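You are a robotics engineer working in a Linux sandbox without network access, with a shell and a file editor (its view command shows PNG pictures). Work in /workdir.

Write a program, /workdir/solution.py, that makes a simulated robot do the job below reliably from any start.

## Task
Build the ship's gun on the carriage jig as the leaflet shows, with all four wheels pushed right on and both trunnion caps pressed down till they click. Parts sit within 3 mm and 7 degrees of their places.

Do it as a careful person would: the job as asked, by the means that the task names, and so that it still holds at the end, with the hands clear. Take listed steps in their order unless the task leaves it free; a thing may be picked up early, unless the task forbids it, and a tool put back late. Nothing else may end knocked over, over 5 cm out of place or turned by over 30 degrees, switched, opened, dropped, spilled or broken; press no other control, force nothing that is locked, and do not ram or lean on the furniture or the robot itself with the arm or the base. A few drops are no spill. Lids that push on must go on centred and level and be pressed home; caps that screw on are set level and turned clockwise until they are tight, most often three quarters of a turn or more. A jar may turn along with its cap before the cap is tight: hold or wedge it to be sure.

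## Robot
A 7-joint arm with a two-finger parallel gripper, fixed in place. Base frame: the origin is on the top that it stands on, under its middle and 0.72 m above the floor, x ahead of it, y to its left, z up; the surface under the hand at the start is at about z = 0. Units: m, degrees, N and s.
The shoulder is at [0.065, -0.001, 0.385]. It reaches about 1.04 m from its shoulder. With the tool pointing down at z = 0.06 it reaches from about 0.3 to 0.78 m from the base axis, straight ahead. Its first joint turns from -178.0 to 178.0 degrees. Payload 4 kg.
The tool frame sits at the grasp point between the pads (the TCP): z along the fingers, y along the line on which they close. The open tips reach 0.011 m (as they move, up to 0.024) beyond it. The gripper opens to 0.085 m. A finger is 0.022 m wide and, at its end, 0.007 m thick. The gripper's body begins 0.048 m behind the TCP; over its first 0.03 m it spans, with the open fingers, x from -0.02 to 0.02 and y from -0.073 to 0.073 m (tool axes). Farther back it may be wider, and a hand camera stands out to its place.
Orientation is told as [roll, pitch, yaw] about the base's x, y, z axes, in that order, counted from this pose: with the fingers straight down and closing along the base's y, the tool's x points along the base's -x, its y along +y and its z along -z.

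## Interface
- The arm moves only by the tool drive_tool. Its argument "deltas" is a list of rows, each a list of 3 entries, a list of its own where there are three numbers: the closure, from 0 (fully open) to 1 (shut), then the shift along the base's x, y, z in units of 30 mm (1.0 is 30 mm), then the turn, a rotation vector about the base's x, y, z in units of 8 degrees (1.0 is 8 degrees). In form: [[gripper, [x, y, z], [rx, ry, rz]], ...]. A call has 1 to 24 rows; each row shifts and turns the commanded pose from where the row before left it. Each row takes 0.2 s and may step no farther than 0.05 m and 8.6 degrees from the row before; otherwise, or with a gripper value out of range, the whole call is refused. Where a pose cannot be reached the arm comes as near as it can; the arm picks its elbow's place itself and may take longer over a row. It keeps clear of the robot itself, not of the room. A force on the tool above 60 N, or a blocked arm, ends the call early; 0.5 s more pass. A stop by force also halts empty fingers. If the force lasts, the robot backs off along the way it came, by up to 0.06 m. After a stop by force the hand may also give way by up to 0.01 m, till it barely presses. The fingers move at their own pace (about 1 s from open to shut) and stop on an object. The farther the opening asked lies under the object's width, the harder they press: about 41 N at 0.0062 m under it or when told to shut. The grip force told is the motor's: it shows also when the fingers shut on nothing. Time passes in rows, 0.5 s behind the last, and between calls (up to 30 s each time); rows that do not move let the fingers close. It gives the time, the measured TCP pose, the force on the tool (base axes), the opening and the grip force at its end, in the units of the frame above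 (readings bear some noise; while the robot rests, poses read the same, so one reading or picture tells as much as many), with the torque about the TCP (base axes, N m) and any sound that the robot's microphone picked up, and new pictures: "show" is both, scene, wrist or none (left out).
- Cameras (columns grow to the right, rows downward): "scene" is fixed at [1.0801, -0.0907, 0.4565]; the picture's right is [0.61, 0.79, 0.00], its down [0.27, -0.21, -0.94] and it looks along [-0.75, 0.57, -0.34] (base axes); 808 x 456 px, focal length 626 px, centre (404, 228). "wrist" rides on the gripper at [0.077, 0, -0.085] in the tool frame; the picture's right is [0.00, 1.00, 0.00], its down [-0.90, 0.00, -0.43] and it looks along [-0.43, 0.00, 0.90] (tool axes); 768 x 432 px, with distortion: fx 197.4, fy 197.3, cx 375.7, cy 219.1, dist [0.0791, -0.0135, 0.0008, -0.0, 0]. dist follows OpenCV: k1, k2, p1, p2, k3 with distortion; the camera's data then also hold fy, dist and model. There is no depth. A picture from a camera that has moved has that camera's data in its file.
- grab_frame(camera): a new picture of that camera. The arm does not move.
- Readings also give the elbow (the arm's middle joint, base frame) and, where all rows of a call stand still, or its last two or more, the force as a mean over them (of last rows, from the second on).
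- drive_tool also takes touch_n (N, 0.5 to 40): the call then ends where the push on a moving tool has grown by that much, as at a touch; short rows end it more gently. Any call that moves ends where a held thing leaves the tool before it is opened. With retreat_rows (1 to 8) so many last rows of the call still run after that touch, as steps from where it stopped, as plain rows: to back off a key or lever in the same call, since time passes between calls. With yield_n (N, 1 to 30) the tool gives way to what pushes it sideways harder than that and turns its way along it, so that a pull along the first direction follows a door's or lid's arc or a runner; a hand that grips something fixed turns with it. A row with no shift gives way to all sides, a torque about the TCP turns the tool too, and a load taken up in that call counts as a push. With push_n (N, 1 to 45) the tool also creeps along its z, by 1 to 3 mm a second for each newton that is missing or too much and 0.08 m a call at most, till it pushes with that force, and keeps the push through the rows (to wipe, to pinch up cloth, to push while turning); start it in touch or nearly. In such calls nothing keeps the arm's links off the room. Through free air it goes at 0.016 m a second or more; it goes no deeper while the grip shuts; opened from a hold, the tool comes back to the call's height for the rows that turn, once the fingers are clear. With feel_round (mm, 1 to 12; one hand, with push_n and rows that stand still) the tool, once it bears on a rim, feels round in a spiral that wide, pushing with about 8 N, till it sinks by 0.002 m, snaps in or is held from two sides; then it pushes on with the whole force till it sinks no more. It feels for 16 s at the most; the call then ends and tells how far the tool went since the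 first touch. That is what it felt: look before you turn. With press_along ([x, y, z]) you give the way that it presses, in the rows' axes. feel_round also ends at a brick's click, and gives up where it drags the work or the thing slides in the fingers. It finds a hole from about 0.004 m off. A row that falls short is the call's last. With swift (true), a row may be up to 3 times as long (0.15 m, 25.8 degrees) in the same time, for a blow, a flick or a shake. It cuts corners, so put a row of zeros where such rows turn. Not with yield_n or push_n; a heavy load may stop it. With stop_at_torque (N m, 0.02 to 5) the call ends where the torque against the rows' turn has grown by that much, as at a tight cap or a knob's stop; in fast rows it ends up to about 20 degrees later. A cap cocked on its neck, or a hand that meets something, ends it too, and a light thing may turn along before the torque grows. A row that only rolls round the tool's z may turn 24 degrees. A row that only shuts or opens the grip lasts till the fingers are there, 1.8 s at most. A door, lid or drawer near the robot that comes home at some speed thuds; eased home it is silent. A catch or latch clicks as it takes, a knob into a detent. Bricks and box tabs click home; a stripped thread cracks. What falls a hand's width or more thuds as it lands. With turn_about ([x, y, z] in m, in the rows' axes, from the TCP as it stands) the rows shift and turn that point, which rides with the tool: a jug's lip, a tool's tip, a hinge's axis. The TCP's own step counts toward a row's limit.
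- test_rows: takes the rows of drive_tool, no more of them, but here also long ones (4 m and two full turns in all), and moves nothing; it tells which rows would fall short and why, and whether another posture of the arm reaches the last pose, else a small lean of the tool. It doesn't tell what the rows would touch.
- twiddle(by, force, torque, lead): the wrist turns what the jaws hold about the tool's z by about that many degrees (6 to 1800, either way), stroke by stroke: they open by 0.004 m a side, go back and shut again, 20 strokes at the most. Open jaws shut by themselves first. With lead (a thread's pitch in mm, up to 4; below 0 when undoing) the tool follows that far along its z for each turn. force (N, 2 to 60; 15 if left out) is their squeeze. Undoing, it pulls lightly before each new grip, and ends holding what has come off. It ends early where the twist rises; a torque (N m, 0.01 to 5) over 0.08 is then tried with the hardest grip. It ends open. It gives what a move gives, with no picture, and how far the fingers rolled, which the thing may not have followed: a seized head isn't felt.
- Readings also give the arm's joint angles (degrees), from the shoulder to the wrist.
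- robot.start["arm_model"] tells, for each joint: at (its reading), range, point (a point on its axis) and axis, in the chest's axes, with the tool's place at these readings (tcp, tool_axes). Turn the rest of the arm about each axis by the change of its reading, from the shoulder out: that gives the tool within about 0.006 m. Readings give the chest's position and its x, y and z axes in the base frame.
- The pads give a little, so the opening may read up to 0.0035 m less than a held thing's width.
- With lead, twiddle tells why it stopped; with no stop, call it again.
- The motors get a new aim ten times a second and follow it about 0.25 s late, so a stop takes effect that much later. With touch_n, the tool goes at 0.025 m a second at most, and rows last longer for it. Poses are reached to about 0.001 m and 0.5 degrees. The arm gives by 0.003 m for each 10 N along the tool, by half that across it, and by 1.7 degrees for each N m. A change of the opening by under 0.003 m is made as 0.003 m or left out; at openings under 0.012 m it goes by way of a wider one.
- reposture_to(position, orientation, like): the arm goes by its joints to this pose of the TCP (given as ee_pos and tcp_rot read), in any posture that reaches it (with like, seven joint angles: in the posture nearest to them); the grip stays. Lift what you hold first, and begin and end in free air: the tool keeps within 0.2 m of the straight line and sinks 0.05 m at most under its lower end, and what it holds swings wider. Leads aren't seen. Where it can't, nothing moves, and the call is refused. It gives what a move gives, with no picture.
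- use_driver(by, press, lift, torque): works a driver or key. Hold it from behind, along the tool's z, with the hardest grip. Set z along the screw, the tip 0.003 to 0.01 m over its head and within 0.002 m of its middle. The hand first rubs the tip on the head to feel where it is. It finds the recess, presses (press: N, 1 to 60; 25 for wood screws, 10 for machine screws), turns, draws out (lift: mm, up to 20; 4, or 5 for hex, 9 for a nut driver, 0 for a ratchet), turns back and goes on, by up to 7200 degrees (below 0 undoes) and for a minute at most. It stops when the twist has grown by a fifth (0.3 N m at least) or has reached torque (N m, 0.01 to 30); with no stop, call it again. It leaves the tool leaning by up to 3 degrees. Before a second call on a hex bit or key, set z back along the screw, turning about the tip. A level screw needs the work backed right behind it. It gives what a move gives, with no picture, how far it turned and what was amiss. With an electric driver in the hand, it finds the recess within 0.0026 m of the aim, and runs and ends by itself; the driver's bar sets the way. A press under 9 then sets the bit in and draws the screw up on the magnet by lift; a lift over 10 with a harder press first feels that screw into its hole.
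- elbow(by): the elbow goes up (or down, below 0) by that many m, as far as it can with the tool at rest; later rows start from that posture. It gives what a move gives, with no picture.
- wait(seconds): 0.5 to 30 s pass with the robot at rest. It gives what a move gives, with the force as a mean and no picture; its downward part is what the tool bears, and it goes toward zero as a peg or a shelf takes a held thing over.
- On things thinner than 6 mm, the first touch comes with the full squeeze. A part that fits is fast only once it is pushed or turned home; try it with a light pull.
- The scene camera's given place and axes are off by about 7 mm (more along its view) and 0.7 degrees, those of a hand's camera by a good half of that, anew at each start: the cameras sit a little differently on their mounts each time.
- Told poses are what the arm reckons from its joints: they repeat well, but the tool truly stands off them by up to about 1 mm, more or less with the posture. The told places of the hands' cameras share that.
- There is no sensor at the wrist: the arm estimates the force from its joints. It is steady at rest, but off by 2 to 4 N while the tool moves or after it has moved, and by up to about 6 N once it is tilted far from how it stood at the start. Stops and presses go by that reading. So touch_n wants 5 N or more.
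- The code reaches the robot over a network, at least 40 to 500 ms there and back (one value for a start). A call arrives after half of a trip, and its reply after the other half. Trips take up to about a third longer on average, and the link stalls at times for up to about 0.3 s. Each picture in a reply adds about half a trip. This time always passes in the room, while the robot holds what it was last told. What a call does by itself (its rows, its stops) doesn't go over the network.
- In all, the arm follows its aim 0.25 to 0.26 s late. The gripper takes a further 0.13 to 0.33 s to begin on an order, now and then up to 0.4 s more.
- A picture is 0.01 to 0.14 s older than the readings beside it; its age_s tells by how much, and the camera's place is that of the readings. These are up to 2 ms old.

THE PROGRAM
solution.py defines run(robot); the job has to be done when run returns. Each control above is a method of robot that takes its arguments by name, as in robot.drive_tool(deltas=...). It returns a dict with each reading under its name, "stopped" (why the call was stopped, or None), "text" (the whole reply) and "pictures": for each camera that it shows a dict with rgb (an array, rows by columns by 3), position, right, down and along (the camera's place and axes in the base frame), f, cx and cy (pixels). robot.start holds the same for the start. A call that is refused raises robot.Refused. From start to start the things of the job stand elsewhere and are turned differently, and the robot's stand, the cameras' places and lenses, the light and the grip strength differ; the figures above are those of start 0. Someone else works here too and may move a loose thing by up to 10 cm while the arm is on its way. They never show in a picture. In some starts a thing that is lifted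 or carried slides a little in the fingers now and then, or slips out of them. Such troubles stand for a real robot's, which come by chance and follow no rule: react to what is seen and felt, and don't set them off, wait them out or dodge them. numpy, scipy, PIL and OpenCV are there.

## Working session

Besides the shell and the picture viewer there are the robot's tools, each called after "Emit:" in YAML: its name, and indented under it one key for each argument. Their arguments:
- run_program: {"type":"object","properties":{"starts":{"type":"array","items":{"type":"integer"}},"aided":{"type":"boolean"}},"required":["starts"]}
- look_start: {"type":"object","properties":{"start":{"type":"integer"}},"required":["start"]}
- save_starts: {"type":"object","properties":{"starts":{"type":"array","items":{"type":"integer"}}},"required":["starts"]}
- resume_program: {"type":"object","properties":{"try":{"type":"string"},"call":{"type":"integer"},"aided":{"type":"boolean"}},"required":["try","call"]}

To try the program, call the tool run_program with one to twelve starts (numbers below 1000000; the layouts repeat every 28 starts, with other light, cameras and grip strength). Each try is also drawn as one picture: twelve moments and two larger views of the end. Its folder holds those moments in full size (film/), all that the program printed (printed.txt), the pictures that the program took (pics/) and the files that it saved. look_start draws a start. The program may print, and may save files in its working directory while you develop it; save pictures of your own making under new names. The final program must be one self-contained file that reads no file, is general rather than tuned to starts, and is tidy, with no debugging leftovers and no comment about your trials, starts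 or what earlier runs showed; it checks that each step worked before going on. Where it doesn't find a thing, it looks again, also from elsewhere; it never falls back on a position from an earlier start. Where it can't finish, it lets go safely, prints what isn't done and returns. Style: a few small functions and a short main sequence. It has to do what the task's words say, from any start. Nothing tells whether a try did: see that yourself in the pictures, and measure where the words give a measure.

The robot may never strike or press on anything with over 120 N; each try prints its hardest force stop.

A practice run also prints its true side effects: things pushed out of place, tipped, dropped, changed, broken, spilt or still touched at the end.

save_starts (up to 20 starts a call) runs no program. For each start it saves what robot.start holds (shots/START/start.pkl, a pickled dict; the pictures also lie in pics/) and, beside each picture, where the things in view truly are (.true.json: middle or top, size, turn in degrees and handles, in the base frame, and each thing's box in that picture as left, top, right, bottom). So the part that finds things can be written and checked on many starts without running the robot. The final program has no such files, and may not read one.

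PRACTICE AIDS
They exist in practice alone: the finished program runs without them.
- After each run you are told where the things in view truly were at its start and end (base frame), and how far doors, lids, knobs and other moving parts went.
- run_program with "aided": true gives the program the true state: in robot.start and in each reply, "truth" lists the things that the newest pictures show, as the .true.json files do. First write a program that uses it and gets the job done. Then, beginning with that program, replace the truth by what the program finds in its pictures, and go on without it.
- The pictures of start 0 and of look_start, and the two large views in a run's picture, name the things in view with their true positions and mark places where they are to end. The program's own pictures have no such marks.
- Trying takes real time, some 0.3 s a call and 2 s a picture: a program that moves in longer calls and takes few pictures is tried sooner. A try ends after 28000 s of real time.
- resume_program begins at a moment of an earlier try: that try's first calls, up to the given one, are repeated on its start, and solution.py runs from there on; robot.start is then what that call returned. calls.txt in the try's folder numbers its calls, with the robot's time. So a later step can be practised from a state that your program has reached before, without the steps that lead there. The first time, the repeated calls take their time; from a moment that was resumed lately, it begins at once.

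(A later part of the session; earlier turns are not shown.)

```bash
cd /workdir && cat src/bb_kinds.py src/c_view.py src/d_fit.py
```

```text
# ---------------------------------------------------------------- kinds of parts

@dataclass(eq=False)
class Grip:
    """The tool's pose in a part's frame. Only a firm grip will do for fitting the part."""
    tool: np.ndarray
    width: float
    cost: float
    firm: bool


def grips(width, frames, pitches, depths, sides=(0,), firm=True):
    """Grips that close along the frames' y axes, with the tips a depth past their origins."""
    return [Grip(frame @ turn(Y, pitch) @ DOWN @ shift(side, 0, depth - tip(width)) @ flip, width,
                 0.3 * rank + 3 * (depths[0] - depth) / (abs(depths[0]) + 2) + abs(side) / 8, firm)
            for rank, frame in enumerate(frames) for pitch in pitches for depth in depths
            for side in sides for flip in (SAME, FLIP)]


@dataclass(eq=False)
class Kind:
    """A sort of part.

    Rests are the ways in which it can lie, upright first. Twins are the turns that leave it
    the same. Entry is how far it slides into its seat.
    """
    name: str
    count: int
    shape: Shape
    colour: str
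    rests: tuple = ()
    twins: tuple = ()
    entry: float = 0
    grips: tuple = ()

    def __post_init__(self):
        self.grips = [grip for grip in self.grips
                      if hand_shape(round(grip.width + 6)).distances(self.shape.hull, grip.tool).min() > 0.5]


@dataclass(eq=False)
class Part:
    """A part on the bench. Its seat is its pose on the jig, once it is fitted."""
    kind: Kind
    pose: np.ndarray
    seat: np.ndarray = None

    @property
    def middle(self):
        return apply(self.pose, self.kind.shape.middle)


def turns(axis, *angles):
    return tuple(turn(axis, angle) for angle in angles)


SAME, FLIP, ACROSS = turns(Z, 0, 180, 90)
UPRIGHT = (0, 8, -8, 15, -15, 23, -23, 30, -30, 45, -45)
CORNERWISE = (35, -35, 45, -45, 55, -55, 135, -135)

AXLES = Kind(
    "axletree", 2, AXLE, "wood", turns(Y, 0, 90, -90, 180), (SAME, FLIP), 10,
    grips(14, [shift(z=20) @ ACROSS], UPRIGHT, (8.2, 6.5, 5, 3.5))
    + grips(60, [shift(z=10)], CORNERWISE, (-6,), firm=False)
    + grips(17, [shift(z=11.5) @ turn(Y, a) @ ACROSS for a in (90, -90)], UPRIGHT, (4, 1), firm=False))
CHEEKS = Kind(
    "cheek", 2, CHEEK, "red", turns(X, 0, 90, -90), (SAME,), 10,
    grips(8, [shift(x, 0, 39) for x in (14, 22, 30)], UPRIGHT, (20, 16, 12, 8)))
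WHEELS = Kind(
    "wheel", 4, WHEEL, "wood", turns(X, 0, 90, -90),
    tuple(flip @ roll for flip in (SAME, FLIP) for roll in turns(Y, *range(0, 360, 15))), 15,
    grips(31, [ACROSS], (0, 10, 20, 30, 45), (7, 4.5), (0, 3, -3, 6, -6))
    + grips(31, [ACROSS], (45, 55, 35), (2.5, 1), (7.5, -7.5), firm=False))
QUOINS = Kind(
    "quoin", 1, QUOIN, "yellow", turns(X, 0, 90, -90, 180) + turns(Y, 157.4, 90), (SAME,), 18,
    grips(22, [shift(x, 0, 23) for x in (-11, -13)], UPRIGHT, (10, 8, 6, 4))
    + grips(22, [shift(z=11)], range(-135, 181, 45), (2, -2), firm=False)
    + grips(50, [shift(-5, 0, z) @ ACROSS for z in (10, 14)], CORNERWISE, (0, -2), firm=False))
BARRELS = Kind(
    "barrel", 1, BARREL, "black", turns(Y, 1.5), (SAME,), 15,
    grips(26.5, [shift(-59.5) @ roll for roll in turns(X, 0, 10, -10, 20, -20)], UPRIGHT, (8, 6, 4))
    + grips(25, [shift(-25) @ roll for roll in turns(X, *range(0, 360, 20))], UPRIGHT, (6,), firm=False))
CAPS = Kind(
    "trunnion cap", 2, CAP, "yellow", turns(X, 0, 90, -90) + turns(Y, 163, -163), (SAME, FLIP), 6,
    grips(34, [shift(z=5) @ ACROSS], UPRIGHT[:7], (3.7, 2.7), (0, 3, -3, 5, -5))
    + grips(9, [shift(z=5)], UPRIGHT, (3.7, 1, -1), firm=False)
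    + grips(34, [shift(z=2.5) @ ACROSS], CORNERWISE, (1, -0.5), (0, 8, -8), firm=False))
JIGS = Kind("jig", 1, JIG, "pale", (SAME,), (SAME, FLIP))
FIXTURES = Kind("holders", 1, HOLDERS, "pale")
KINDS = JIGS, CHEEKS, BARRELS, QUOINS, CAPS, AXLES, WHEELS


# ---------------------------------------------------------------- pictures

@lru_cache(None)
def lens_maps(fx, fy, cx, cy, distortion, size):
    matrix = np.array([[fx, 0, cx], [0, fy, cy], [0, 0, 1]])
    return cv2.initUndistortRectifyMap(matrix, np.array(distortion), None, matrix, size, cv2.CV_32FC1)


def sample(image, pixels):
    """The image's values at an array of (column, row) places."""
    grid = pixels.reshape(len(pixels), -1, 2).astype(np.float32)
    values = cv2.remap(image, grid, None, cv2.INTER_LINEAR, borderMode=cv2.BORDER_REPLICATE)
    return values.reshape(pixels.shape[:-1] + image.shape[2:])


class View:
    """An undistorted picture, with the camera's pose and the hand's."""

    def __init__(self, picture, tool=None, gap=FULL_GAP):
        self.focal = np.array([picture["f"], picture.get("fy", picture["f"])])
        self.centre = np.array([picture["cx"], picture["cy"]])
        self.size = picture["rgb"].shape[1::-1]
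        maps = lens_maps(*self.focal, *self.centre, tuple(picture.get("dist", [0] * 5)), self.size)
        self.rgb = cv2.remap(picture["rgb"].astype(np.float32), *maps, cv2.INTER_CUBIC)
        self.told = shift(*np.multiply(picture["position"], 1000))
        axes = np.transpose([picture["right"], picture["down"], picture["along"]])
        self.told[:3, :3] = Rotation.from_matrix(axes).as_matrix()
        self.camera, self.tool, self.gap = self.told, tool, gap
        self.inside = ((maps[0] > 2) & (maps[0] < self.size[0] - 3)
                       & (maps[1] > 2) & (maps[1] < self.size[1] - 3))
        self.clear = self.inside.astype(np.float32)
        red, green, blue = np.log(cv2.GaussianBlur(self.rgb, (0, 0), 0.7).clip(0) + 4).transpose(2, 0, 1)
        self.tint = np.dstack([red - green, green - blue, green])

    def project(self, points, camera=None):
        local = apply(inv(self.camera if camera is None else camera), points)
        return local[..., :2] / np.maximum(local[..., 2:], 5) * self.focal + self.centre

    def on_level(self, pixels, height):
        """The points at a height that are seen at the pixels."""
        flat = (pixels - self.centre) / self.focal
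        rays = np.insert(flat, 2, 1, axis=-1) @ self.camera[:3, :3].T
        return self.camera[:3, 3] + rays * ((self.camera[2, 3] - height)
                                            / np.maximum(-rays[..., 2:], 1e-3))

    def sees(self, points):
        """Which points lie in the picture and are not behind the hand."""
        pixels = self.project(points)
        inside = ((pixels > 0) & (pixels < np.array(self.size) - 1)).all(-1)
        ahead = apply(inv(self.camera), points)[..., 2] > 10
        return inside & ahead & (sample(self.clear, pixels) > 0.99)

    def mask_hand(self):
        self.clear = self.inside.astype(np.float32)
        for piece in hand_shape(round(self.gap)).pieces[:9]:
            outline = cv2.convexHull(self.project(apply(self.tool, piece)).astype(np.float32))
            cv2.fillConvexPoly(self.clear, (outline * 16).astype(np.int32), 0, shift=4)


# ---------------------------------------------------------------- the board

def find_board(view):
    """The board's rough pose: the rectangle that holds most blue, with the red cheeks at -x."""
    cell = 8.0
    ticks = np.arange(-1200, 1200, cell)
    ground = np.dstack([*np.meshgrid(ticks, ticks), np.full((len(ticks),) * 2, BOARD_THICKNESS)])
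    seen, tint = view.sees(ground), sample(view.tint, view.project(ground))
    tint -= np.median(view.tint, axis=(0, 1))
    blue = (-tint[..., 0] - tint[..., 1] > 0.2) & (tint[..., 2] > -1.1)
    votes = np.where(seen, np.where(blue, 1.0, -0.5), 0).astype(np.float32)
    best = (0, None)
    for yaw in np.arange(0, 180, 2.0):
        kernel = np.zeros((101, 101), np.float32)
        outline = cv2.boxPoints(((50, 50), tuple(2 * BOARD_HALF / cell - 1), yaw))
        cv2.fillConvexPoly(kernel, (outline * 16).astype(np.int32), 1, shift=4)
        _, score, _, (column, row) = cv2.minMaxLoc(cv2.filter2D(votes, -1, kernel) / kernel.sum())
        if score > best[0]:
            best = score, shift(ticks[column], ticks[row], BOARD_THICKNESS) @ turn(Z, yaw)
    score, board = best
    if score < 0.2:
        return None
    local = apply(inv(board), ground)
    red = seen & (tint[..., 0] - tint[..., 1] > 0.6) & (abs(local[..., :2]) < BOARD_HALF).all(-1)
    if not red.any():
        return None
    return board if np.median(local[red][:, 0]) < 0 else board @ turn(Z, 180)


def peaks(profiles):
    """The place, between samples, and the height of each row's highest value."""
    rows, top = np.arange(len(profiles)), profiles[:, 1:-1].argmax(1) + 1
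    before, at, after = (profiles[rows, top + k] for k in (-1, 0, 1))
    return top + (0.5 * (before - after) / np.minimum(before - 2 * at + after, -1e-9)).clip(-1, 1), at


def blur_rows(profiles, sigma):
    return cv2.GaussianBlur(profiles, (2 * int(3 * sigma) + 1, 1), sigma, borderType=cv2.BORDER_REPLICATE)


@lru_cache(None)
def board_lines(outline):
    """Points on the board's outline or on its grid lines, and the way across the line at each."""
    points, across = [], []
    for axis, other in ((X, Y), (Y, X)):
        half, other_half = BOARD_HALF @ axis[:2], BOARD_HALF @ other[:2]
        ticks = GRID * np.arange(-20, 21)
        lines = (-half, half) if outline else ticks[abs(ticks) < half - 10]
        for line, place in itertools.product(lines, ticks[abs(ticks + 10) < other_half - 8] + 10):
            points.append(line * axis + place * other)
            across.append(axis * (np.sign(line) if outline else 1))
    return np.array(points), np.array(across)


def board_marks(view, board, mat, reach, outline=False):
    """Finds the board's outline, or its grid lines, within reach of where they should be.

    Returns points on the lines, the pixels found for them, and the lines' normals in the picture.
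    """
    points, across = board_lines(outline)
    placed = apply(board, points)
    near = view.sees(placed) & (norm(placed - view.camera[:3, 3]) < (900 if outline else 330))
    if not near.any():
        return np.zeros((0, 3)), np.zeros((0, 2)), np.zeros((0, 2))
    points, across, along = points[near], across[near], np.cross(Z, across[near])
    steps = np.linspace(-reach, reach, 61)
    patch = apply(board, points[:, None, None] + steps[:, None, None] * across[:, None, None]
                  + np.linspace(-7, 7, 11)[:, None] * along[:, None, None])
    tint = sample(view.tint, view.project(patch)) - mat
    warmth = tint[..., 0] + tint[..., 1]
    if outline:
        place, height = peaks(np.gradient(blur_rows(warmth.clip(0.05, 0.27).mean(2), 1.0), axis=1))
        good = (height > 0.015) & (abs(np.median(warmth[:, :10], axis=(1, 2))) < 0.12)
    else:
        level = tint[..., 2].mean(2)
        place, height = peaks(blur_rows(level, 15 / reach) - blur_rows(level, 60 / reach))
        good = (height > 0.008) & (abs(warmth.mean(2)).max(1) < 0.12)
    good &= view.sees(patch).all((1, 2))
    found = points + np.interp(place, np.arange(61), steps)[:, None] * across
    pixels = view.project(apply(board, found))
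    tangents = unit(view.project(apply(board, found + along)) - pixels)
    return points[good], pixels[good], tangents[good] @ [[0, 1], [-1, 0]]


def mat_tint(views, board):
    spots = apply(board, 0.85 * board_lines(False)[0])
    return np.median(np.vstack([sample(view.tint, view.project(spots))[view.sees(spots)]
                                for view in views]), axis=0)


def mark_misses(view, marks, board, camera):
    points, pixels, normals = marks
    return ((view.project(apply(board, points), camera) - pixels) * normals).sum(1)


def calibrate(views, board, mat):
    """Fits the camera's seat on the hand and the board's pose to the views.

    Returns both, and the middling error in pixels that is left.
    """
    values = np.zeros(9)
    spread = np.array([10, 10, 10, 1, 1, 1, 100, 100, 10])

    def placed(values):
        return board @ shift(*values[6:8]) @ turn(Z, values[8])

    for reach, outline in ((45, True), (25, True), (12, True), (7, False), (4, False)):
        marks = [board_marks(view, placed(values), mat, reach, outline) for view in views]

        def errors(values):
            return np.concatenate([values / spread] + [
                mark_misses(view, found, placed(values), view.told @ nudge(values))
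                for view, found in zip(views, marks)])

        solution = least_squares(errors, values, loss="soft_l1", f_scale=1.0 if outline else 0.4)
        values = solution.x
        for view in views:
            view.camera = view.told @ nudge(values)
    error = np.median(abs(solution.fun)) if len(solution.fun) > 300 else np.inf
    return nudge(values), placed(values), error


def register(view, board, mat):
    """The camera's pose by the grid that the view shows. With little grid it stays as it is."""
    marks = board_marks(view, board, mat, 5)
    spread = np.array([4, 4, 4, 0.6, 0.6, 0.6])
    solution = least_squares(
        lambda values: np.r_[mark_misses(view, marks, board, view.camera @ nudge(values)), values / spread],
        np.zeros(6), loss="soft_l1", f_scale=0.3)
    good = (abs(solution.fun) < 0.5).sum() > max(25, 0.6 * len(solution.fun))
    return view.camera @ nudge(solution.x * good)


# ---------------------------------------------------------------- finding parts

# Each colour's tint against the mat's (red over green, green over blue, brightness), and spread.
COLOURS = {
    "mat": ((0.0, 0.0, -0.1), (0.06, 0.06, 0.6)),
    "pale": ((0.15, 0.14, 0.45), (0.06, 0.07, 0.4)),
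    "black": ((0.19, 0.08, -0.9), (0.06, 0.07, 0.35)),
    "wood": ((0.57, 0.43, -0.4), (0.12, 0.12, 0.7)),
    "red": ((0.9, 0.21, -0.6), (0.2, 0.09, 0.7)),
    "yellow": ((0.34, 0.73, 0.2), (0.12, 0.19, 0.7)),
}


def classify(view, mat):
    """Gives the view a map for each colour: how likely each pixel is to be of it."""
    tint = view.tint - mat
    odds = {name: (1 + (((tint - np.float32(mean)) / np.float32(spread)) ** 2).sum(2) / 6) ** -4
            for name, (mean, spread) in COLOURS.items()}
    total = sum(odds.values()) + 1e-5
    view.likeness = {name: odd / total for name, odd in odds.items()}


def silhouette(view, shape, pose):
    mask = np.zeros(view.clear.shape, np.uint8)
    eye = apply(inv(pose), view.camera[:3, 3])
    faces = apply(pose, shape.faces[((eye - shape.faces[:, 0]) * shape.normals).sum(1) > 0])
    faces = faces[(apply(inv(view.camera), faces)[..., 2] > 15).all(1)]
    for face in (view.project(faces) * 16).astype(np.int32):
        cv2.fillConvexPoly(mask, face, 1, shift=4)
    return mask


def hidden(eye, points, parts):
    """Which points have a face of one of the parts between them and the eye."""
    rays, covered = points - eye, np.zeros(len(points), bool)
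    for part in parts:
        shape, towards = part.kind.shape, part.middle - eye
        near = np.flatnonzero(norm(np.cross(unit(rays), towards)) < shape.radius)
        local = rays[near] @ part.pose[:3, :3]
        faces = shape.faces - apply(inv(part.pose), eye)
        depth = (faces[:, 0] * shape.normals).sum(1)
        faces, normals, depth = faces[depth < 0], shape.normals[depth < 0], depth[depth < 0]
        hit = local @ normals.T < depth - 0.25
        for k in range(3):
            hit &= local @ np.cross(faces[:, k - 1], faces[:, k]).T <= 0
        covered[near] |= hit.any(1)
    return covered


def visible_edges(view, part, others):
    """The part's edge points in sight, their outward normals in the picture, and which outline it."""
    shape, eye = part.kind.shape, view.camera[:3, 3]
    to_eye = unit(apply(inv(part.pose), eye) - shape.edge)
    left, right = (to_eye * shape.left).sum(1), (to_eye * shape.right).sum(1)
    outline = (left > 0) != (right > 0)
    pick = np.flatnonzero(outline | (shape.sharp & (np.minimum(left, right) > 0.2)))
    points = apply(part.pose, shape.edge[pick])
    pick = pick[view.sees(points) & ~hidden(eye, points, [part, *others])] if len(pick) else pick
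    pixels, ahead, outward = (view.project(apply(part.pose, shape.edge[pick] + 0.1 * way[pick]))
                              for way in (0 * shape.along, shape.along, shape.left + shape.right))
    normals = unit(ahead - pixels) @ [[0, 1], [-1, 0]]
    normals *= np.where(((outward - pixels) * normals).sum(1) < 0, -1, 1)[:, None]
    return shape.edge[pick], pixels, normals, outline[pick]


def match_edges(view, part, others, reach):
    """Looks across each of the part's edges, up to reach pixels, for the edge in the picture.

    Returns the edge points, the pixels found, the normals, a weight and the distance of each.
    """
    points, pixels, normals, outline = visible_edges(view, part, others)
    if len(points) == 0:
        return points, pixels, normals, np.zeros(0), np.zeros(0)
    steps = np.arange(-reach - 2, reach + 2.1, 0.5)
    line = pixels[:, None] + steps[:, None] * normals[:, None]
    strip = line[:, :, None] + np.array([-0.8, 0, 0.8])[:, None] * (normals @ [[0, 1], [-1, 0]])[:, None, None]
    rgb = sample(view.rgb, strip).mean(2)
    change = (rgb[:, 2:] - rgb[:, :-2]) @ [[2, 0, 0.4], [-2, 2, 0.4], [0, -2, 0.2]]
    strength = norm(change)[:, 3:-3] / (rgb.mean((1, 2))[:, None] + 20)
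    likeness = sample(view.likeness[part.kind.colour], line)
    inner, outer = likeness[:, :-8], likeness[:, 8:]
    fitting = np.where(outline[:, None], (0.1 + inner) * (1 - 0.6 * outer), 0.6 * inner * outer)
    fitting *= sample(view.clear, line[:, 8:]) * sample(view.clear, line[:, :-8])
    summit = (strength >= np.roll(strength, 1, 1)) & (strength >= np.roll(strength, -1, 1))
    summit[:, [0, -1]] = False
    merit = summit * np.minimum(strength / 0.15, 1.5) * fitting * np.exp(-(steps[4:-4] / reach) ** 2)
    rows, best = np.arange(len(points)), merit.argmax(1).clip(1, merit.shape[1] - 2)
    place, height = peaks(strength[rows[:, None], best[:, None] + [-1, 0, 1]])
    distance = steps[4] + 0.5 * (best + place - 1)
    weight = summit[rows, best] * fitting[rows, best] * np.clip((height - 0.03) / 0.12, 0, 1)
    return points, pixels + distance[:, None] * normals, normals, weight, distance


def fit(parts, views, others, spread, frame=None, reaches=(6, 3, 2)):
    """The motion that lays the edges of the parts, moved as one, on those in the views.

    The spread is how far they may be off, along and about the axes of the frame.
    """
    frame = shift(*parts[0].middle) if frame is None else frame
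    values, back = np.zeros(6), inv(frame)
    for reach in reaches:
        moved = [Part(part.kind, frame @ nudge(values) @ back @ part.pose) for part in parts]
        matches, tolerance = [], reach / 5
        for view, (part, copy) in itertools.product(views, zip(parts, moved)):
            rest = [other for other in moved if other is not copy] + others
            points, pixels, normals, weight, _ = match_edges(view, copy, rest, reach)
            matches.append((view, apply(back @ part.pose, points), pixels, normals,
                            np.sqrt(weight * 250 / max(len(weight), 120))))

        def errors(step):
            pose, rows = frame @ nudge(values + step), [(values + step) / spread]
            for view, points, pixels, normals, scale in matches:
                miss = ((view.project(apply(pose, points)) - pixels) * normals).sum(1) / tolerance
                rows.append(scale * np.sign(miss) * tolerance * np.sqrt(np.log1p(miss ** 2)))
            return np.concatenate(rows)

        values = values + least_squares(errors, np.zeros(6), method="lm", max_nfev=70,
                                        xtol=1e-3, ftol=1e-4).x
    return frame @ nudge(values) @ back


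def refit(part, views, others, spread=(8, 8, 4, 8, 8, 10), frame=None, reaches=(6, 3, 2)):
    """A copy of the part, fitted to the views, and its support."""
    moved = Part(part.kind, fit([part], views, others, spread, frame, reaches) @ part.pose)
    return moved, support(moved, views, others) or 0


def support(part, views, others):
    """How well the views bear out the part's pose, from 0 to 1; None if it is out of sight."""
    edges = filled = count = 0
    for view in views:
        *_, weight, distance = match_edges(view, part, others, 2)
        shape, eye = part.kind.shape, view.camera[:3, 3]
        points = apply(part.pose, shape.skin[:300])
        facing = (unit(eye - points) * (shape.skin_normals[:300] @ part.pose[:3, :3].T)).sum(1) > 0.3
        points = points[facing & view.sees(points) & ~hidden(eye, points, [part, *others])]
        if len(weight) > 10 and len(points) > 5:
            edges += (np.minimum(weight / 0.4, 1) * np.exp(-(distance / 0.9) ** 2)).sum()
            filled += sample(view.likeness[part.kind.colour], view.project(points)).mean() * len(weight)
            count += len(weight)
    return edges * filled / count ** 2 if count else None


def unexplained(view, colour, others, area):
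    """Where the view shows a colour, within an area, that the other parts don't account for.

    Also gives the mask of the pixels that count.
    """
    counts = np.zeros(view.clear.shape, np.uint8)
    rim = np.vstack([np.linspace(a, b, 30) for a, b in zip(area, np.roll(area, -1, 0))])
    rim = rim[apply(inv(view.camera), rim)[:, 2] > 15]
    if len(rim):
        cv2.fillPoly(counts, [view.project(rim).astype(np.int32)], 1)
    for other in others:
        mask = silhouette(view, other.kind.shape, other.pose)
        if other.kind.colour == colour:
            counts[cv2.dilate(mask, np.ones((5, 5))) > 0] = 0
        else:
            counts[(mask > 0) & (view.likeness[colour] < 0.5)] = 0
    counts = counts * view.clear
    return view.likeness[colour] * counts, counts


def patches(views, kind, others, area):
    """The places where the views agree on a patch of the kind's colour, the largest first."""
    cell, low, high = 2.0, area.min(0) - 20, area.max(0) + 20
    ground = np.dstack(np.meshgrid(np.arange(low[0], high[0], cell), np.arange(low[1], high[1], cell)))
    levels = np.concatenate([np.insert(ground, 2, low[2] + 20 + z, axis=2) for z in (5, 13, 20)])
    votes, voters = 0, 1e-12
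    for view in views:
        likeness, counts = unexplained(view, kind.colour, others, area)
        pixels = view.project(levels)
        weight = view.sees(levels) / norm(levels - view.camera[:3, 3]) ** 3
        votes, voters = votes + weight * sample(likeness, pixels), voters + weight * sample(counts, pixels)
    share = (votes / (voters + 500.0 ** -3)).reshape(3, *ground.shape[:2]).max(0)
    mask = cv2.morphologyEx((share > 0.6).astype(np.uint8), cv2.MORPH_OPEN, np.ones((3, 3)))
    _, _, stats, middles = cv2.connectedComponentsWithStats(mask)
    sides = np.sort(kind.shape.high - kind.shape.low)
    return [np.r_[low[:2] + cell * middles[k], low[2] + 35] for k in np.argsort(-stats[:, 4])
            if k and 0.2 * sides[0] * sides[2] < stats[k, 4] * cell ** 2 < 5 * sides[1] * sides[2]]


def best_views(views, place, count):
    """The views that show a place and its surroundings best."""
    ring = place + corners(-20, 20, -20, 20, 0, 0)
    return sorted((view for view in views if view.sees(ring).mean() > 0.4),
                  key=lambda view: norm(view.camera[:3, 3] - place) / view.sees(ring).mean() ** 2)[:count]


def lying_at(kind, rest, yaw, place, floor):
    """The pose of a part that lies one way, with its middle over a place."""
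    pose = turn(Z, yaw) @ rest
    middle = apply(pose, kind.shape.middle)
    return shift(*(place - middle)[:2], floor - apply(pose, kind.shape.hull)[:, 2].min()) @ pose


def guesses(view, kind, place, floor, evidence):
    """For each way of lying, the poses whose silhouettes cover the evidence best."""
    poses = []
    for rest in kind.rests:
        scored = []
        for yaw in np.arange(0, 360, 6 if kind.shape.radius > 55 else 12):
            pose = lying_at(kind, rest, yaw, place, floor)
            mask = np.pad(silhouette(view, kind.shape, pose), 100)
            x, y, w, h = cv2.boundingRect(mask)
            if w == 0:
                continue
            inside = mask[y - 4:y + h + 4, x - 4:x + w + 4].astype(np.float32)
            rim = cv2.dilate(inside, np.ones((7, 7))) - inside
            scores = cv2.matchTemplate(evidence[y - 24:y + h + 24, x - 24:x + w + 24],
                                       inside - rim, cv2.TM_CCORR)
            _, score, _, at = cv2.minMaxLoc(scores)
            middle = apply(pose, kind.shape.middle)
            target = view.on_level(view.project(middle) + at - 20, middle[2])
            scored.append((score, yaw, shift(*(target - middle)) @ pose))
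        scored.sort(key=lambda guess: -guess[0])
        for score, _, pose in scored:
            if sum(rest is r for r, _, _ in poses) < 3 and not any(
                    rest is r and norm(difference(kind, p, pose)[3:]) < 30 for r, _, p in poses):
                poses.append((rest, score, pose))
    top = max((score for _, score, _ in poses), default=0)
    return [pose for _, score, pose in poses if score > 0.55 * top > 0]


def difference(kind, a, b):
    """The least offset between two poses of a part, its symmetry allowed for."""
    least = min((offset(a, b @ twin) for twin in kind.twins), key=lambda d: norm(d[3:]))
    if kind is WHEELS:
        axis = (inv(a) @ b)[:3, 1]
        least[3:] = np.degrees(np.cross(Y, axis * np.sign(axis[1] + 1e-9)))
        least[3:] *= np.degrees(np.arccos(min(abs(axis[1]), 1))) / (norm(least[3:]) + 1e-9)
    return least


def identify(kind, place, floor, views, others, area):
    """The part of this kind that best explains the views around a place, and its support."""
    views = best_views(views, place, 3)
    if not views:
        return None, 0
    likeness, counts = unexplained(views[0], kind.colour, others, area)
    evidence = np.pad((2 * likeness - counts).astype(np.float32), 100)
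    fits = [refit(Part(kind, pose), views, others, reaches=(9, 6, 3, 2))
            for pose in guesses(views[0], kind, place, floor, evidence)]
    return max(fits, key=lambda found: found[1], default=(None, 0))
```

```bash
cd /workdir && cat src/e_bench.py src/f_job.py dbg.py lg.py t_plan.py
```

```text
# ---------------------------------------------------------------- the bench

FOUND = 0.38
SUPPORTS = 0.0, BOARD_THICKNESS, BOARD_THICKNESS + 7


def room_shape(board):
    """What stands around the work: table, board, leaflet, walls and the robot's own stand."""
    leaflet = [(x, y, z) for x in (-340, 340) for y, z in ((172, -9), (318, 262), (430, 262), (430, -9))]
    around = [corners(-900, 900, -900, 900, -300, -9), corners(-340, 340, -165, 165, -100, 0), leaflet,
              corners(590, 900, -900, 900, -9, 900), corners(-900, 900, 570, 900, -9, 900)]
    stand = [corners(-110, 122, -135, 222, 58, 100), corners(-105, 105, -105, 105, 0, 450),
             corners(-100, -30, 135, 205, 0, 900)]
    return Solids([apply(board, piece) for piece in around] + stand)


def resting(part):
    """The part set flat on the table, the board or a holder, if it lies nearly so."""
    shape, up = part.kind.shape, part.pose[2, :3]
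    rest = max((rest[2, :3] for rest in part.kind.rests), key=lambda rest: rest @ up)
    tilt = np.degrees(np.cross(part.pose[:3, :3] @ rest, Z))
    pose = shift(*part.middle) @ turn(tilt) @ shift(*-part.middle) @ part.pose
    drop = min(SUPPORTS - apply(pose, shape.hull)[:, 2].min(), key=abs)
    if norm(tilt) < 180 / shape.radius and abs(drop) < 3.5:
        return Part(part.kind, shift(z=drop) @ pose)
    return None


def refine(part, views, others):
    """A copy of a loose part, fitted to the views, and its support."""
    free, score = refit(part, views, others)
    flat = resting(free)
    if flat:
        flat, flat_score = refit(flat, views, others, (4, 4, 0.01, 0.01, 0.01, 5), reaches=(3, 2))
        if flat_score > 0.8 * score:
            return flat, max(score, flat_score)
    return free, score


class Bench:
    """Keeps track of the board and the parts, and moves the hand about clear of them."""

    def __init__(self, robot):
        self.arm = Arm(robot)
        self.camera_seat, self.mat = SAME, None
        self.board = self.room = None
        self.parts, self.held = [], None

    # ---- what is known

    def of_kind(self, kind):
        return [part for part in self.parts if part.kind is kind]

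    def others(self, *parts):
        return [Part(FIXTURES, self.board)] + [part for part in self.parts if part not in parts]

    @property
    def jig(self):
        return self.of_kind(JIGS)[0]

    def area(self, kind):
        """The corners of the area in which a part of this kind may lie."""
        x, y, z = (335, 160, 0) if kind is JIGS else (470, 207, -BOARD_THICKNESS)
        return apply(self.board, [(-x, -y, z), (x, -y, z), (x, y, z), (-x, y, z)])

    def floor(self, place):
        return BOARD_THICKNESS * (abs(apply(inv(self.board), place)[:2]) < BOARD_HALF + 3).all()

    def obstacles(self, *spared):
        return Cloud(np.vstack([apply(part.pose, part.kind.shape.hull) for part in self.others(*spared)]))

    def clearance(self, tool, solids, obstacles, enough=15):
        """How far solids that ride on the tool are from the room and from the obstacles."""
        room = self.room.distances(apply(tool, solids.points)).min()
        return room if room < 0 else min(room, solids.distance(obstacles, tool, enough))

    # ---- moving

    def travel(self, goal):
        """Goes up, across and down to a pose, as low as the things on the way allow."""
        arm, solids = self.arm, hand_shape(round(self.arm.gap))
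        obstacles = self.obstacles(self.held and self.held[0])
        if self.held:
            part, grip = self.held
            box = corners(*np.c_[part.kind.shape.low, part.kind.shape.high].ravel())
            solids = Solids(solids.pieces + [apply(inv(grip.tool), box)])
        wanted = min(10, *(self.clearance(end, solids, obstacles) - 1.5 for end in (arm.aim, goal)))
        for height in min(arm.aim[2, 3], goal[2, 3]) + np.array([0, 15, 30, 50, 75, 100, 140, 200]):
            up, over = (shift(z=max(0, height - end[2, 3])) @ end for end in (arm.aim, goal))
            legs = [(arm.aim, up), (up, over), (over, goal)]
            close = [pose for a, b in legs for pose in arm.route(a, b, 15)]
            if (all(self.clearance(pose, solids, obstacles) > wanted for pose in close)
                    and all(arm.kinematics.within_reach(pose) for pose in close)):
                path = [pose for a, b in legs for pose in arm.route(a, b, 30)]
                if not arm.follow(path + [goal]):
                    raise Mishap("the arm was stopped on its way")
                return
        raise Mishap("no clear way")

    def first_usable(self, poses):
        """The first of some poses that is in easy reach and well clear of everything, if any."""
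        hand, obstacles = hand_shape(round(self.arm.gap)), self.obstacles()
        return next((pose for pose in poses if self.clearance(pose, hand, obstacles) > 15
                     and self.arm.kinematics.strain(pose) < 2), None)

    # ---- looking

    def snap(self):
        view = View(self.arm.picture(), self.arm.pose, self.arm.gap)
        self.prepare(view)
        return view

    def prepare(self, view):
        view.camera = view.told @ self.camera_seat
        view.mask_hand()
        if self.mat is not None:
            classify(view, self.mat)

    def look_at(self, place, spin=None, sides=(-45, 45), height=55):
        """Views of a place from close by, one from each side."""
        spin = lean_and_spin(self.arm.aim)[1] if spin is None else spin
        outward, views = np.cross(unit(place * [1, 1, 0] - 60 * X), Z), []
        for side in sides:
            options = (shift(*place + rise * Z) @ turn(outward, lean) @ turn(Z, spin + extra)
                       @ shift(30, side, 0) @ DOWN
                       for rise in (height, height + 40, height + 90) for lean in (0, 15, -15, 30, -30)
                       for extra in (0, 30, -30, 60, -60, 90, -90, 180))
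            pose = self.first_usable(options)
            if pose is not None:
                self.travel(pose)
                views.append(self.snap())
        return views

    def find_bench(self):
        """Finds the board, in the scene camera's picture or else by looking round."""
        arm = self.arm
        arm.move(shift(z=max(0, 340 - arm.aim[2, 3])) @ arm.aim)
        board = find_board(View(arm.picture("scene")))
        for _ in range(4):
            if board is not None:
                over = (board @ shift(0, -20, 320) @ turn(Z, spin) @ shift(30) @ DOWN for spin in (-90, 90))
                arm.move(min(over, key=arm.kinematics.strain))
            view = self.snap()
            seen = find_board(view)
            if seen is not None and board is not None and norm((seen - board)[:3, 3]) < 120:
                self.board, self.room = seen, room_shape(seen)
                return view
            board = seen
            if seen is None:
                arm.move(shift(*arm.aim[:3, 3]) @ turn(Z, heading(arm.aim[:3, 0]) + 270) @ DOWN)
        raise Unfinished("the board was not found")

    def overview(self, height=150):
        """Views of the whole board, with the hand turned and leaning in several ways."""
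        stops = [(-190, -90, 0), (0, -90, 20), (190, -90, 0), (190, 90, 0), (0, 90, -20), (-190, 90, 0),
                 (0, 0, 15), (0, 180, 15), (0, 0, -15), (0, 180, -15)]
        poses = [self.first_usable(
            self.board @ shift(x * share, -30, height) @ turn(Z, spin + extra) @ shift(30) @ turn(Y, lean) @ DOWN
            for share in (1, 0.75, 0.5) for extra in (0, 30, -30)) for x, spin, lean in stops]
        views = []
        for pose in sorted((pose for pose in poses if pose is not None), key=self.arm.kinematics.winding):
            self.travel(pose)
            views.append(self.snap())
        return views

    def survey(self):
        """Finds the board, calibrates the hand's camera on it, and finds the parts."""
        views = [self.find_bench(), *self.overview()]
        self.camera_seat, self.board, error = calibrate(views, self.board)
        if error > 0.5:
            raise Unfinished("the camera could not be calibrated on the board")
        self.room = room_shape(self.board)
        spots = apply(self.board, board_lines(False)[0] + [5, 5, 0])
        self.mat = np.median(np.vstack([sample(view.tint, view.project(spots))[view.sees(spots)]
                                        for view in views]), axis=0)
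        for view in views:
            self.prepare(view)
        self.search(views)

    def search(self, views):
        """Adds those of the missing parts that the views show."""
        for kind in KINDS:
            missing = len(self.of_kind(kind)) < kind.count
            for place in patches(views, kind, self.others(), self.area(kind)) if missing else ():
                others = self.others()
                part, score = identify(kind, place, self.floor(place), views, others, self.area(kind))
                if score > FOUND and all(norm(part.middle - other.middle) > 9 for other in self.parts):
                    self.parts.append(refine(part, best_views(views, part.middle, 4), others)[0])
                if len(self.of_kind(kind)) == kind.count:
                    break

    def confirm(self, part, views):
        """Fits a loose part to new views. If it is no longer there, it is looked for nearby."""
        moved, score = refine(part, views, self.others(part))
        if score < FOUND:
            self.parts.remove(part)
            self.search(views)
            raise Mishap(f"the {part.kind.name} is not where it was")
        part.pose = moved.pose

    def locate_jig(self, views, *spared):
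        """Fits the jig, and all that sits on it, to new views."""
        group = [self.jig] + [part for part in self.parts if part.seat is not None and part not in spared]
        motion = fit(group, views, self.others(*group), (4, 4, 0.02, 0.01, 0.01, 3))
        for part in self.parts:
            if part is self.jig or part.seat is not None:
                part.pose = motion @ part.pose
        return support(self.jig, views, self.others(self.jig))


# ---------------------------------------------------------------- choosing a grip

APPROACH = 32


@dataclass(eq=False)
class Plan:
    """A grip, the twin of the part that it takes, the pose to put it in, and the openings."""
    cost: float
    grip: Grip
    twin: np.ndarray
    goal: np.ndarray
    open_before: float
    open_after: float


def lean_cost(pose):
    return (np.degrees(np.arccos(np.clip(-pose[..., 2, 2], -1, 1))) / 18) ** 2


def pose_cost(bench, part, pose, grip, way, obstacles):
    """The cost of gripping a part at a pose, and the opening to use there.

    The open hand comes or goes along its fingers; with the part it goes or comes by the way.
    """
    def least_room(gap, tools):
        room = 3.0
        for tool in tools:
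            if room > 0.9:
                room = min(room, bench.clearance(tool, hand_shape(round(gap)), obstacles, room))
        return room

    tool, kinematics = pose @ grip.tool, bench.arm.kinematics
    along_fingers = [tool @ shift(z=-APPROACH * t) for t in (0, 0.4, 1)]
    along_way = [shift(*way * t) @ tool for t in (0, 0.4, 1)]
    if all(map(kinematics.within_reach, along_fingers + along_way)):
        shut = least_room(grip.width, along_way)
        for spare in (14, 9, 6) if shut > 0.9 else ():
            room = min(shut, least_room(grip.width + spare, along_fingers))
            if room > min(shut - 0.3, 0.3 + spare / 9):
                return 0.6 * (3 - room) + (14 - spare) / 8 + kinematics.strain(tool), grip.width + spare
    return np.inf, 0


def cheapest(bench, part, poses, grip, way, obstacles, limit):
    """Of the poses of a part, the one at which a grip costs least: cost, index and opening."""
    leans, best = lean_cost(poses @ grip.tool), (np.inf, None, 0)
    for index in np.argsort(leans):
        if leans[index] >= min(limit, best[0] - 0.2, 11):
            break
        cost, gap = pose_cost(bench, part, poses[index], grip, way, obstacles)
        if cost + leans[index] < best[0]:
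            best = cost + leans[index], index, gap
    return best


def plan_move(bench, part, goals, way, firm):
    """The best way to take a part to one of the goals, coming in by the way; None if there is none."""
    kind, obstacles, best = part.kind, bench.obstacles(part), None
    starts, goals = part.pose @ np.array(kind.twins), np.array(goals)
    options = [(grip.cost, lean_cost(starts @ grip.tool).min(), lean_cost(goals @ grip.tool).min(), grip)
               for grip in kind.grips if grip.firm or not firm]
    for cost, start_lean, goal_lean, grip in sorted(options, key=lambda option: sum(option[:3])):
        limit = (best.cost - 0.25 if best else 30) - cost
        if start_lean + goal_lean >= limit:
            break
        putting, goal, after = cheapest(bench, part, goals, grip, way, obstacles, limit - start_lean)
        taking, twin, before = cheapest(bench, part, starts, grip, 20 * Z, obstacles, limit - putting)
        if taking + putting < limit:
            best = Plan(cost + taking + putting, grip, kind.twins[twin], goals[goal], before, after)
    return best


def free_spot(bench, part):
    """A clear place on the board, in easy reach and not far from the jig."""
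    obstacles = bench.obstacles(part).samples[:, :2]
    spots = apply(bench.board, [(x, y, 0) for x in range(-240, 241, 20) for y in range(-110, 111, 20)])
    return max(spots, key=lambda spot: min(norm(obstacles - spot[:2]).min() - part.kind.shape.radius, 45)
               - abs(norm(spot[:2] - [60, 0]) - 500) / 8 - norm(spot - part.middle) / 30)


def plan_regrip(bench, part):
    """A move to a free spot, from where the part is easier to take: upright if that can be."""
    spot = free_spot(bench, part)
    for rest in part.kind.rests:
        if rest[2, 2] > part.pose[2, 2] - 0.3:
            goals = [lying_at(part.kind, rest, yaw, spot, BOARD_THICKNESS) for yaw in range(0, 360, 30)]
            plan = plan_move(bench, part, goals, 20 * Z, firm=False)
            if plan:
                return plan
    return None


# ---------------------------------------------------------------- handling parts

def pick_up(bench, part, plan):
    arm, grip = bench.arm, plan.grip
    part.pose = part.pose @ plan.twin
    top = np.r_[part.middle[:2], apply(part.pose, part.kind.shape.hull)[:, 2].max()]
    views = bench.look_at(top, lean_and_spin(part.pose @ grip.tool)[1])
    bench.confirm(part, views)
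    arm.open_to(plan.open_before)
    bench.travel(part.pose @ grip.tool @ shift(z=-APPROACH))
    last = bench.snap()
    if (support(part, [last], bench.others(part)) or 1) < FOUND / 2:
        bench.confirm(part, [last])
    bench.confirm(part, views + [last])
    tool = part.pose @ grip.tool
    arm.settle(tool @ shift(z=-14))
    arm.reach(tool, touch_n=8)
    if offset(arm.pose, tool)[2] > 2:
        arm.move(tool @ shift(z=-APPROACH))
        raise Mishap(f"the fingers met something above the {part.kind.name}")
    arm.open_to(grip.width - 8)
    if not -4 < arm.gap - grip.width < 2:
        arm.open_to(plan.open_before)
        arm.move(tool @ shift(z=-APPROACH))
        raise Mishap(f"the fingers missed the {part.kind.name}")
    error = offset(tool, arm.pose) * [1, 0, 1, 0, 1, 0]
    bench.held = part, Grip(grip.tool @ nudge(error), grip.width, 0, grip.firm)
    note("picked", part.kind.name, offset(tool, arm.pose), arm.gap, arm.reply["gripper_force"])
    arm.move(shift(z=20) @ arm.aim, 10)
    check_hold(bench)


def check_hold(bench):
    part, grip = bench.held
    if bench.arm.gap < grip.width - 5:
        bench.held = None
        bench.parts.remove(part)
        raise Mishap(f"the {part.kind.name} slipped out of the fingers")
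    part.pose = bench.arm.pose @ inv(grip.tool)


def check_in_hand(bench, view):
    part, grip = bench.held
    seen, score = refit(part, [view], bench.others(part), (3, 1, 3, 1, 5, 1), frame=view.tool)
    note("in hand", offset(view.tool, seen.pose @ grip.tool), score)


def put(bench, plan, way, goal_of):
    arm = bench.arm
    part, grip = bench.held
    bench.travel(shift(*way * (part.kind.entry + 18)) @ goal_of() @ grip.tool)
    check_hold(bench)
    arm.settle(shift(*way * (part.kind.entry + 4)) @ goal_of() @ grip.tool)
    check_hold(bench)
    view = bench.snap()
    check_in_hand(bench, view)
    before = bench.jig.pose
    bench.locate_jig([view])
    note("jig", offset(before, bench.jig.pose))
    tool = goal_of() @ grip.tool
    arm.settle(shift(*way * (part.kind.entry + 2)) @ tool)
    for depth in (part.kind.entry - 2, part.kind.entry / 2, 2, 0, -2, -4):
        done = arm.reach(shift(*way * depth) @ tool, touch_n=6)
        note("in", depth, (inv(bench.jig.pose) @ arm.pose - inv(bench.jig.pose) @ tool)[:3, 3], offset(tool, arm.pose)[3:], arm.force, arm.reply["stopped"], arm.reply.get("sound"))
        if not done:
            break
    arm.open_to(plan.open_after)
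    part.pose, bench.held = goal_of(), None
    arm.move(arm.aim @ shift(z=-APPROACH), 12)


def fit_part(bench, kind, seat, way):
    """Fits a loose part of this kind into a seat on the jig, coming from the side of the way."""
    for _ in range(6):
        try:
            jig = bench.jig
            way_in = jig.pose[:3, :3] @ way
            loose = [part for part in bench.of_kind(kind) if part.seat is None]
            goals = [jig.pose @ seat @ twin for twin in kind.twins]
            plans = [(plan_move(bench, part, goals, way_in * (kind.entry + 18), True), part) for part in loose]
            plan, part = min(plans, key=lambda p: p[0].cost if p[0] else np.inf)
            if plan is None:
                plan = plan_regrip(bench, part)
                note("regrip", plan.cost, offset(DOWN, plan.grip.tool), plan.open_before, plan.open_after)
                pick_up(bench, part, plan)
                put(bench, plan, Z, lambda: plan.goal)
                continue
            note("plan", kind.name, plan.cost, offset(DOWN, plan.grip.tool), plan.open_before, plan.open_after)
            placed = inv(jig.pose) @ plan.goal
            pick_up(bench, part, plan)
            put(bench, plan, way_in, lambda: jig.pose @ placed)
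            part.seat = placed
            top = np.r_[part.middle[:2], apply(part.pose, part.kind.shape.hull)[:, 2].max()]
            views = bench.look_at(top)
            before = jig.pose
            bench.locate_jig(views, part)
            seen, score = refit(part, views, bench.others(part))
            note("seated", offset(part.pose, seen.pose), score, "jig", offset(before, jig.pose))
            return
        except Mishap as mishap:
            print(mishap)
            if bench.held:
                raise
            if any(len(bench.of_kind(k)) < k.count for k in KINDS):
                bench.search(bench.overview())


def run(robot):
    bench = Bench(robot)
    bench.survey()
    note([part.kind.name for part in bench.parts])
    if (bench.jig.pose[:3, 0] @ bench.board[:3, 0]) < 0:
        bench.jig.pose = bench.jig.pose @ FLIP
    bench.locate_jig(bench.look_at(bench.jig.middle + 20 * Z))
    for x in (44, -44):
        fit_part(bench, AXLES, shift(x, 0, 25), Z)
    for y in (20, -20):
        fit_part(bench, CHEEKS, shift(-1, y, 35), Z)
    for side in (-1, 1):
        for x in (44, -44):
            fit_part(bench, WHEELS, shift(x, 35 * side, 35), side * Y)
    fit_part(bench, QUOINS, shift(-44, 0, 40), Z)
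    fit_part(bench, BARRELS, shift(36, 0, 78), Z)
    for y in (20, -20):
        fit_part(bench, CAPS, shift(36, y, 82), Z)


import pickle, time, traceback
T0 = time.time(); SHOTS = []
def note(*a):
    def f(x):
        if isinstance(x, np.ndarray): return np.array2string(x.round(1), precision=1, suppress_small=True, separator=' ', floatmode='fixed')
        if isinstance(x, (float, np.floating)): return f'{x:.2f}'
        return str(x)
    print(f'{NC[0]:3d} p{len(SHOTS):<3d}', *map(f, a))
NC = [0]; BENCH = []
class Spy:
    def __init__(s, r): s.r = r; s.start = r.start; s.Refused = r.Refused
    def __getattr__(s, n):
        def call(**k):
            out = getattr(s.r, n)(**k); NC[0] += 1
            if out.get('stopped') and 'touch' not in str(out.get('stopped')) or 'out of reach' in out['text']: note('!!', out['text'][:200].replace('\n', ' | '))
            return out
        return call
_snap = Bench.snap
def snap(self):
    BENCH[:] = [self]
    r = self.arm.robot.grab_frame(camera='wrist'); p = r['pictures']['wrist']
    self.arm.picture = lambda camera='wrist': p
    v = _snap(self); del self.arm.picture
    q = dict(p); q['rgb'] = cv2.imencode('.png', p['rgb'])[1]
    SHOTS.append(dict(pic=q, tool=v.tool, gap=v.gap, truth=r.get('truth'), call=NC[0], held=self.held and (self.parts.index(self.held[0]), self.held[1].tool.copy(), self.held[1].width),
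                      parts=[(x.kind.name, x.pose.copy(), x.seat) for x in self.parts]))
    return v
Bench.snap = snap
_run = run
def run(robot):
    try:
        _run(Spy(robot))
    except Exception:
        print(traceback.format_exc()[-1200:])
    b = BENCH[0]
    pickle.dump(dict(shots=SHOTS, seat=b.camera_seat, board=b.board, mat=b.mat), open('x_log.pkl', 'wb'))
    print('real', round(time.time() - T0), 'cpu', round(time.process_time()), 'calls', NC[0], 'pics', len(SHOTS))
from lib import *
import lib,pickle,glob,sys
from mont import mont
lib.note=lambda *a:None
KN={k.name:k for k in KINDS}
class Log:
    def __init__(s,run):
        s.dir=sorted(glob.glob(f'runs/{run}*'))[-1]
        d=pickle.load(open(s.dir+'/x_log.pkl','rb')); s.__dict__.update(d)
    def view(s,k,raw=False):
        h=s.shots[k]; p=dict(h['pic']); p['rgb']=cv2.imdecode(p['rgb'],1)
        v=View(p,h['tool'],h['gap'])
        if not raw: v.camera=v.told@s.seat
        v.mask_hand()
        if s.mat is not None and not raw: classify(v,s.mat)
        v.parts=[Part(KN[n],P,st) for n,P,st in h['parts']]; v.held=h['held']; v.truth=h['truth']
        if v.held: v.parts[v.held[0]].pose=v.tool@inv(v.held[1])
        return v
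def draw(v,parts,c=None,half=(70,70),s=3,gamma=0.7):
    im=v.rgb.clip(0,255).astype(np.uint8)[...,::-1]; half=np.array(half)
    if c is None: o=np.zeros(2,int)
    else:
        u=v.project(c).round().astype(int).clip(0,[767,431]); o=u-half
        im=np.pad(im,((300,300),(300,300),(0,0)))[o[1]+300:o[1]+300+2*half[1],o[0]+300:o[0]+300+2*half[0]]
    im=cv2.resize(im,None,fx=s,fy=s,interpolation=cv2.INTER_CUBIC)
    im=(255*(im/255.)**gamma).astype(np.uint8)
    for p in parts:
        _,px,n,out=visible_edges(v,p,[q for q in parts if q is not p])
        for q,oo in zip(((px-o+0.5)*s-0.5).round().astype(int),out):
            if 0<=q[0]<im.shape[1] and 0<=q[1]<im.shape[0]: im[q[1],q[0]]=(0,255,0) if oo else (255,255,0)
    return im
def show(run,ks,nc=3,out='v/a.png',half=(130,100),s=2,over=True,at=(0,0,20)):
    L=Log(run); ims=[]
    for k in ks:
        v=L.view(k); im=draw(v,v.parts if over else [],None if half is None else apply(v.tool,at),half or (0,0),s)
        cv2.putText(im,str(k),(3,15),0,.55,(0,255,255),1); ims.append(im)
    mont(ims,nc,out)
import sys,time,pickle,types
from lib import *
import lib
from tab import things
KD={'axletree':AXLES,'carriage cheek':CHEEKS,'carriage wheel':WHEELS,'quoin':QUOINS,'gun barrel':BARRELS,'trunnion cap':CAPS,'carriage jig':JIGS}
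def world(s):
    d=pickle.load(open(f'shots/{s}/start.pkl','rb')); b=Bench(types.SimpleNamespace(start=d))
    L=things(s); ch=[t for t in L if t['name']=='carriage cheek']; y=ch[0]['yaw']
    c=np.mean([t['centre'] for t in ch],0)*1000
    b.board=shift(c[0],c[1],9)@turn(Z,y)@shift(216,-82.5); b.room=room_shape(b.board)
    b.parts=[Part(JIGS,b.board@shift(0,35))]
    for t in L:
        k=KD.get(t['name'])
        if k in(None,JIGS): continue
        R=turn(Z,t['yaw'])
        if t['tilt']==90: R=R@(turn(Y,90) if k is AXLES else turn(X,90))
        elif k is BARRELS: R=R@turn(X,t['tilt'])
        elif t['tilt']:
            opts=[R@turn(X if k is AXLES else Y,sg*t['tilt']) for sg in(1,-1)]
            C=shift(*np.array(t['centre'])*1000)
            R=max(opts,key=lambda R:b.room.distances(apply(C@R@shift(*-k.shape.middle),k.shape.hull)).min())
        P=shift(*np.array(t['centre'])*1000)@R@shift(*-k.shape.middle); p=Part(k,P)
        b.parts.append((resting(p) if k is not BARRELS and t['tilt'] in(0,90) else None) or p)
    return b
STEPS=[(AXLES,shift(x,0,25),Z) for x in(44,-44)]+[(CHEEKS,shift(-1,y,35),Z) for y in(20,-20)]+[(WHEELS,shift(x,35*s,35),s*Y) for s in(-1,1) for x in(44,-44)]+[(QUOINS,shift(-44,0,40),Z),(BARRELS,shift(36,0,78),Z)]+[(CAPS,shift(36,y,82),Z) for y in(20,-20)]
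def lean(P): return round(norm(lean_and_spin(P)[0]))
if __name__=='__main__':
  for s in map(int,sys.argv[1:]):
    b=world(s); jig=b.jig; o=f'{s}:'; t0=time.time()
    for kind,seat,way in STEPS:
      for _ in range(3):
        loose=[p for p in b.of_kind(kind) if p.seat is None]
        if not loose: break
        goals=[jig.pose@seat@t for t in kind.twins]
        plans=[(plan_move(b,p,goals,jig.pose[:3,:3]@way*(kind.entry+18),True),p) for p in loose]
        plan,p=min(plans,key=lambda p:p[0].cost if p[0] else np.inf); tag=''
        if plan is None: plan=plan_regrip(b,p); tag='R'
        if plan is None: o+=f' {kind.name[:2]}:NONE'; p.pose=goals[0]; p.seat=seat; break
        o+=f" {tag}{kind.name[:2]}:{plan.cost:.1f}/{lean(p.pose@plan.twin@plan.grip.tool)}/{lean(plan.goal@plan.grip.tool)}"
        p.pose=plan.goal
        if not tag: p.seat=seat; break
    print(o,f'{time.time()-t0:.0f}s',flush=True)
```

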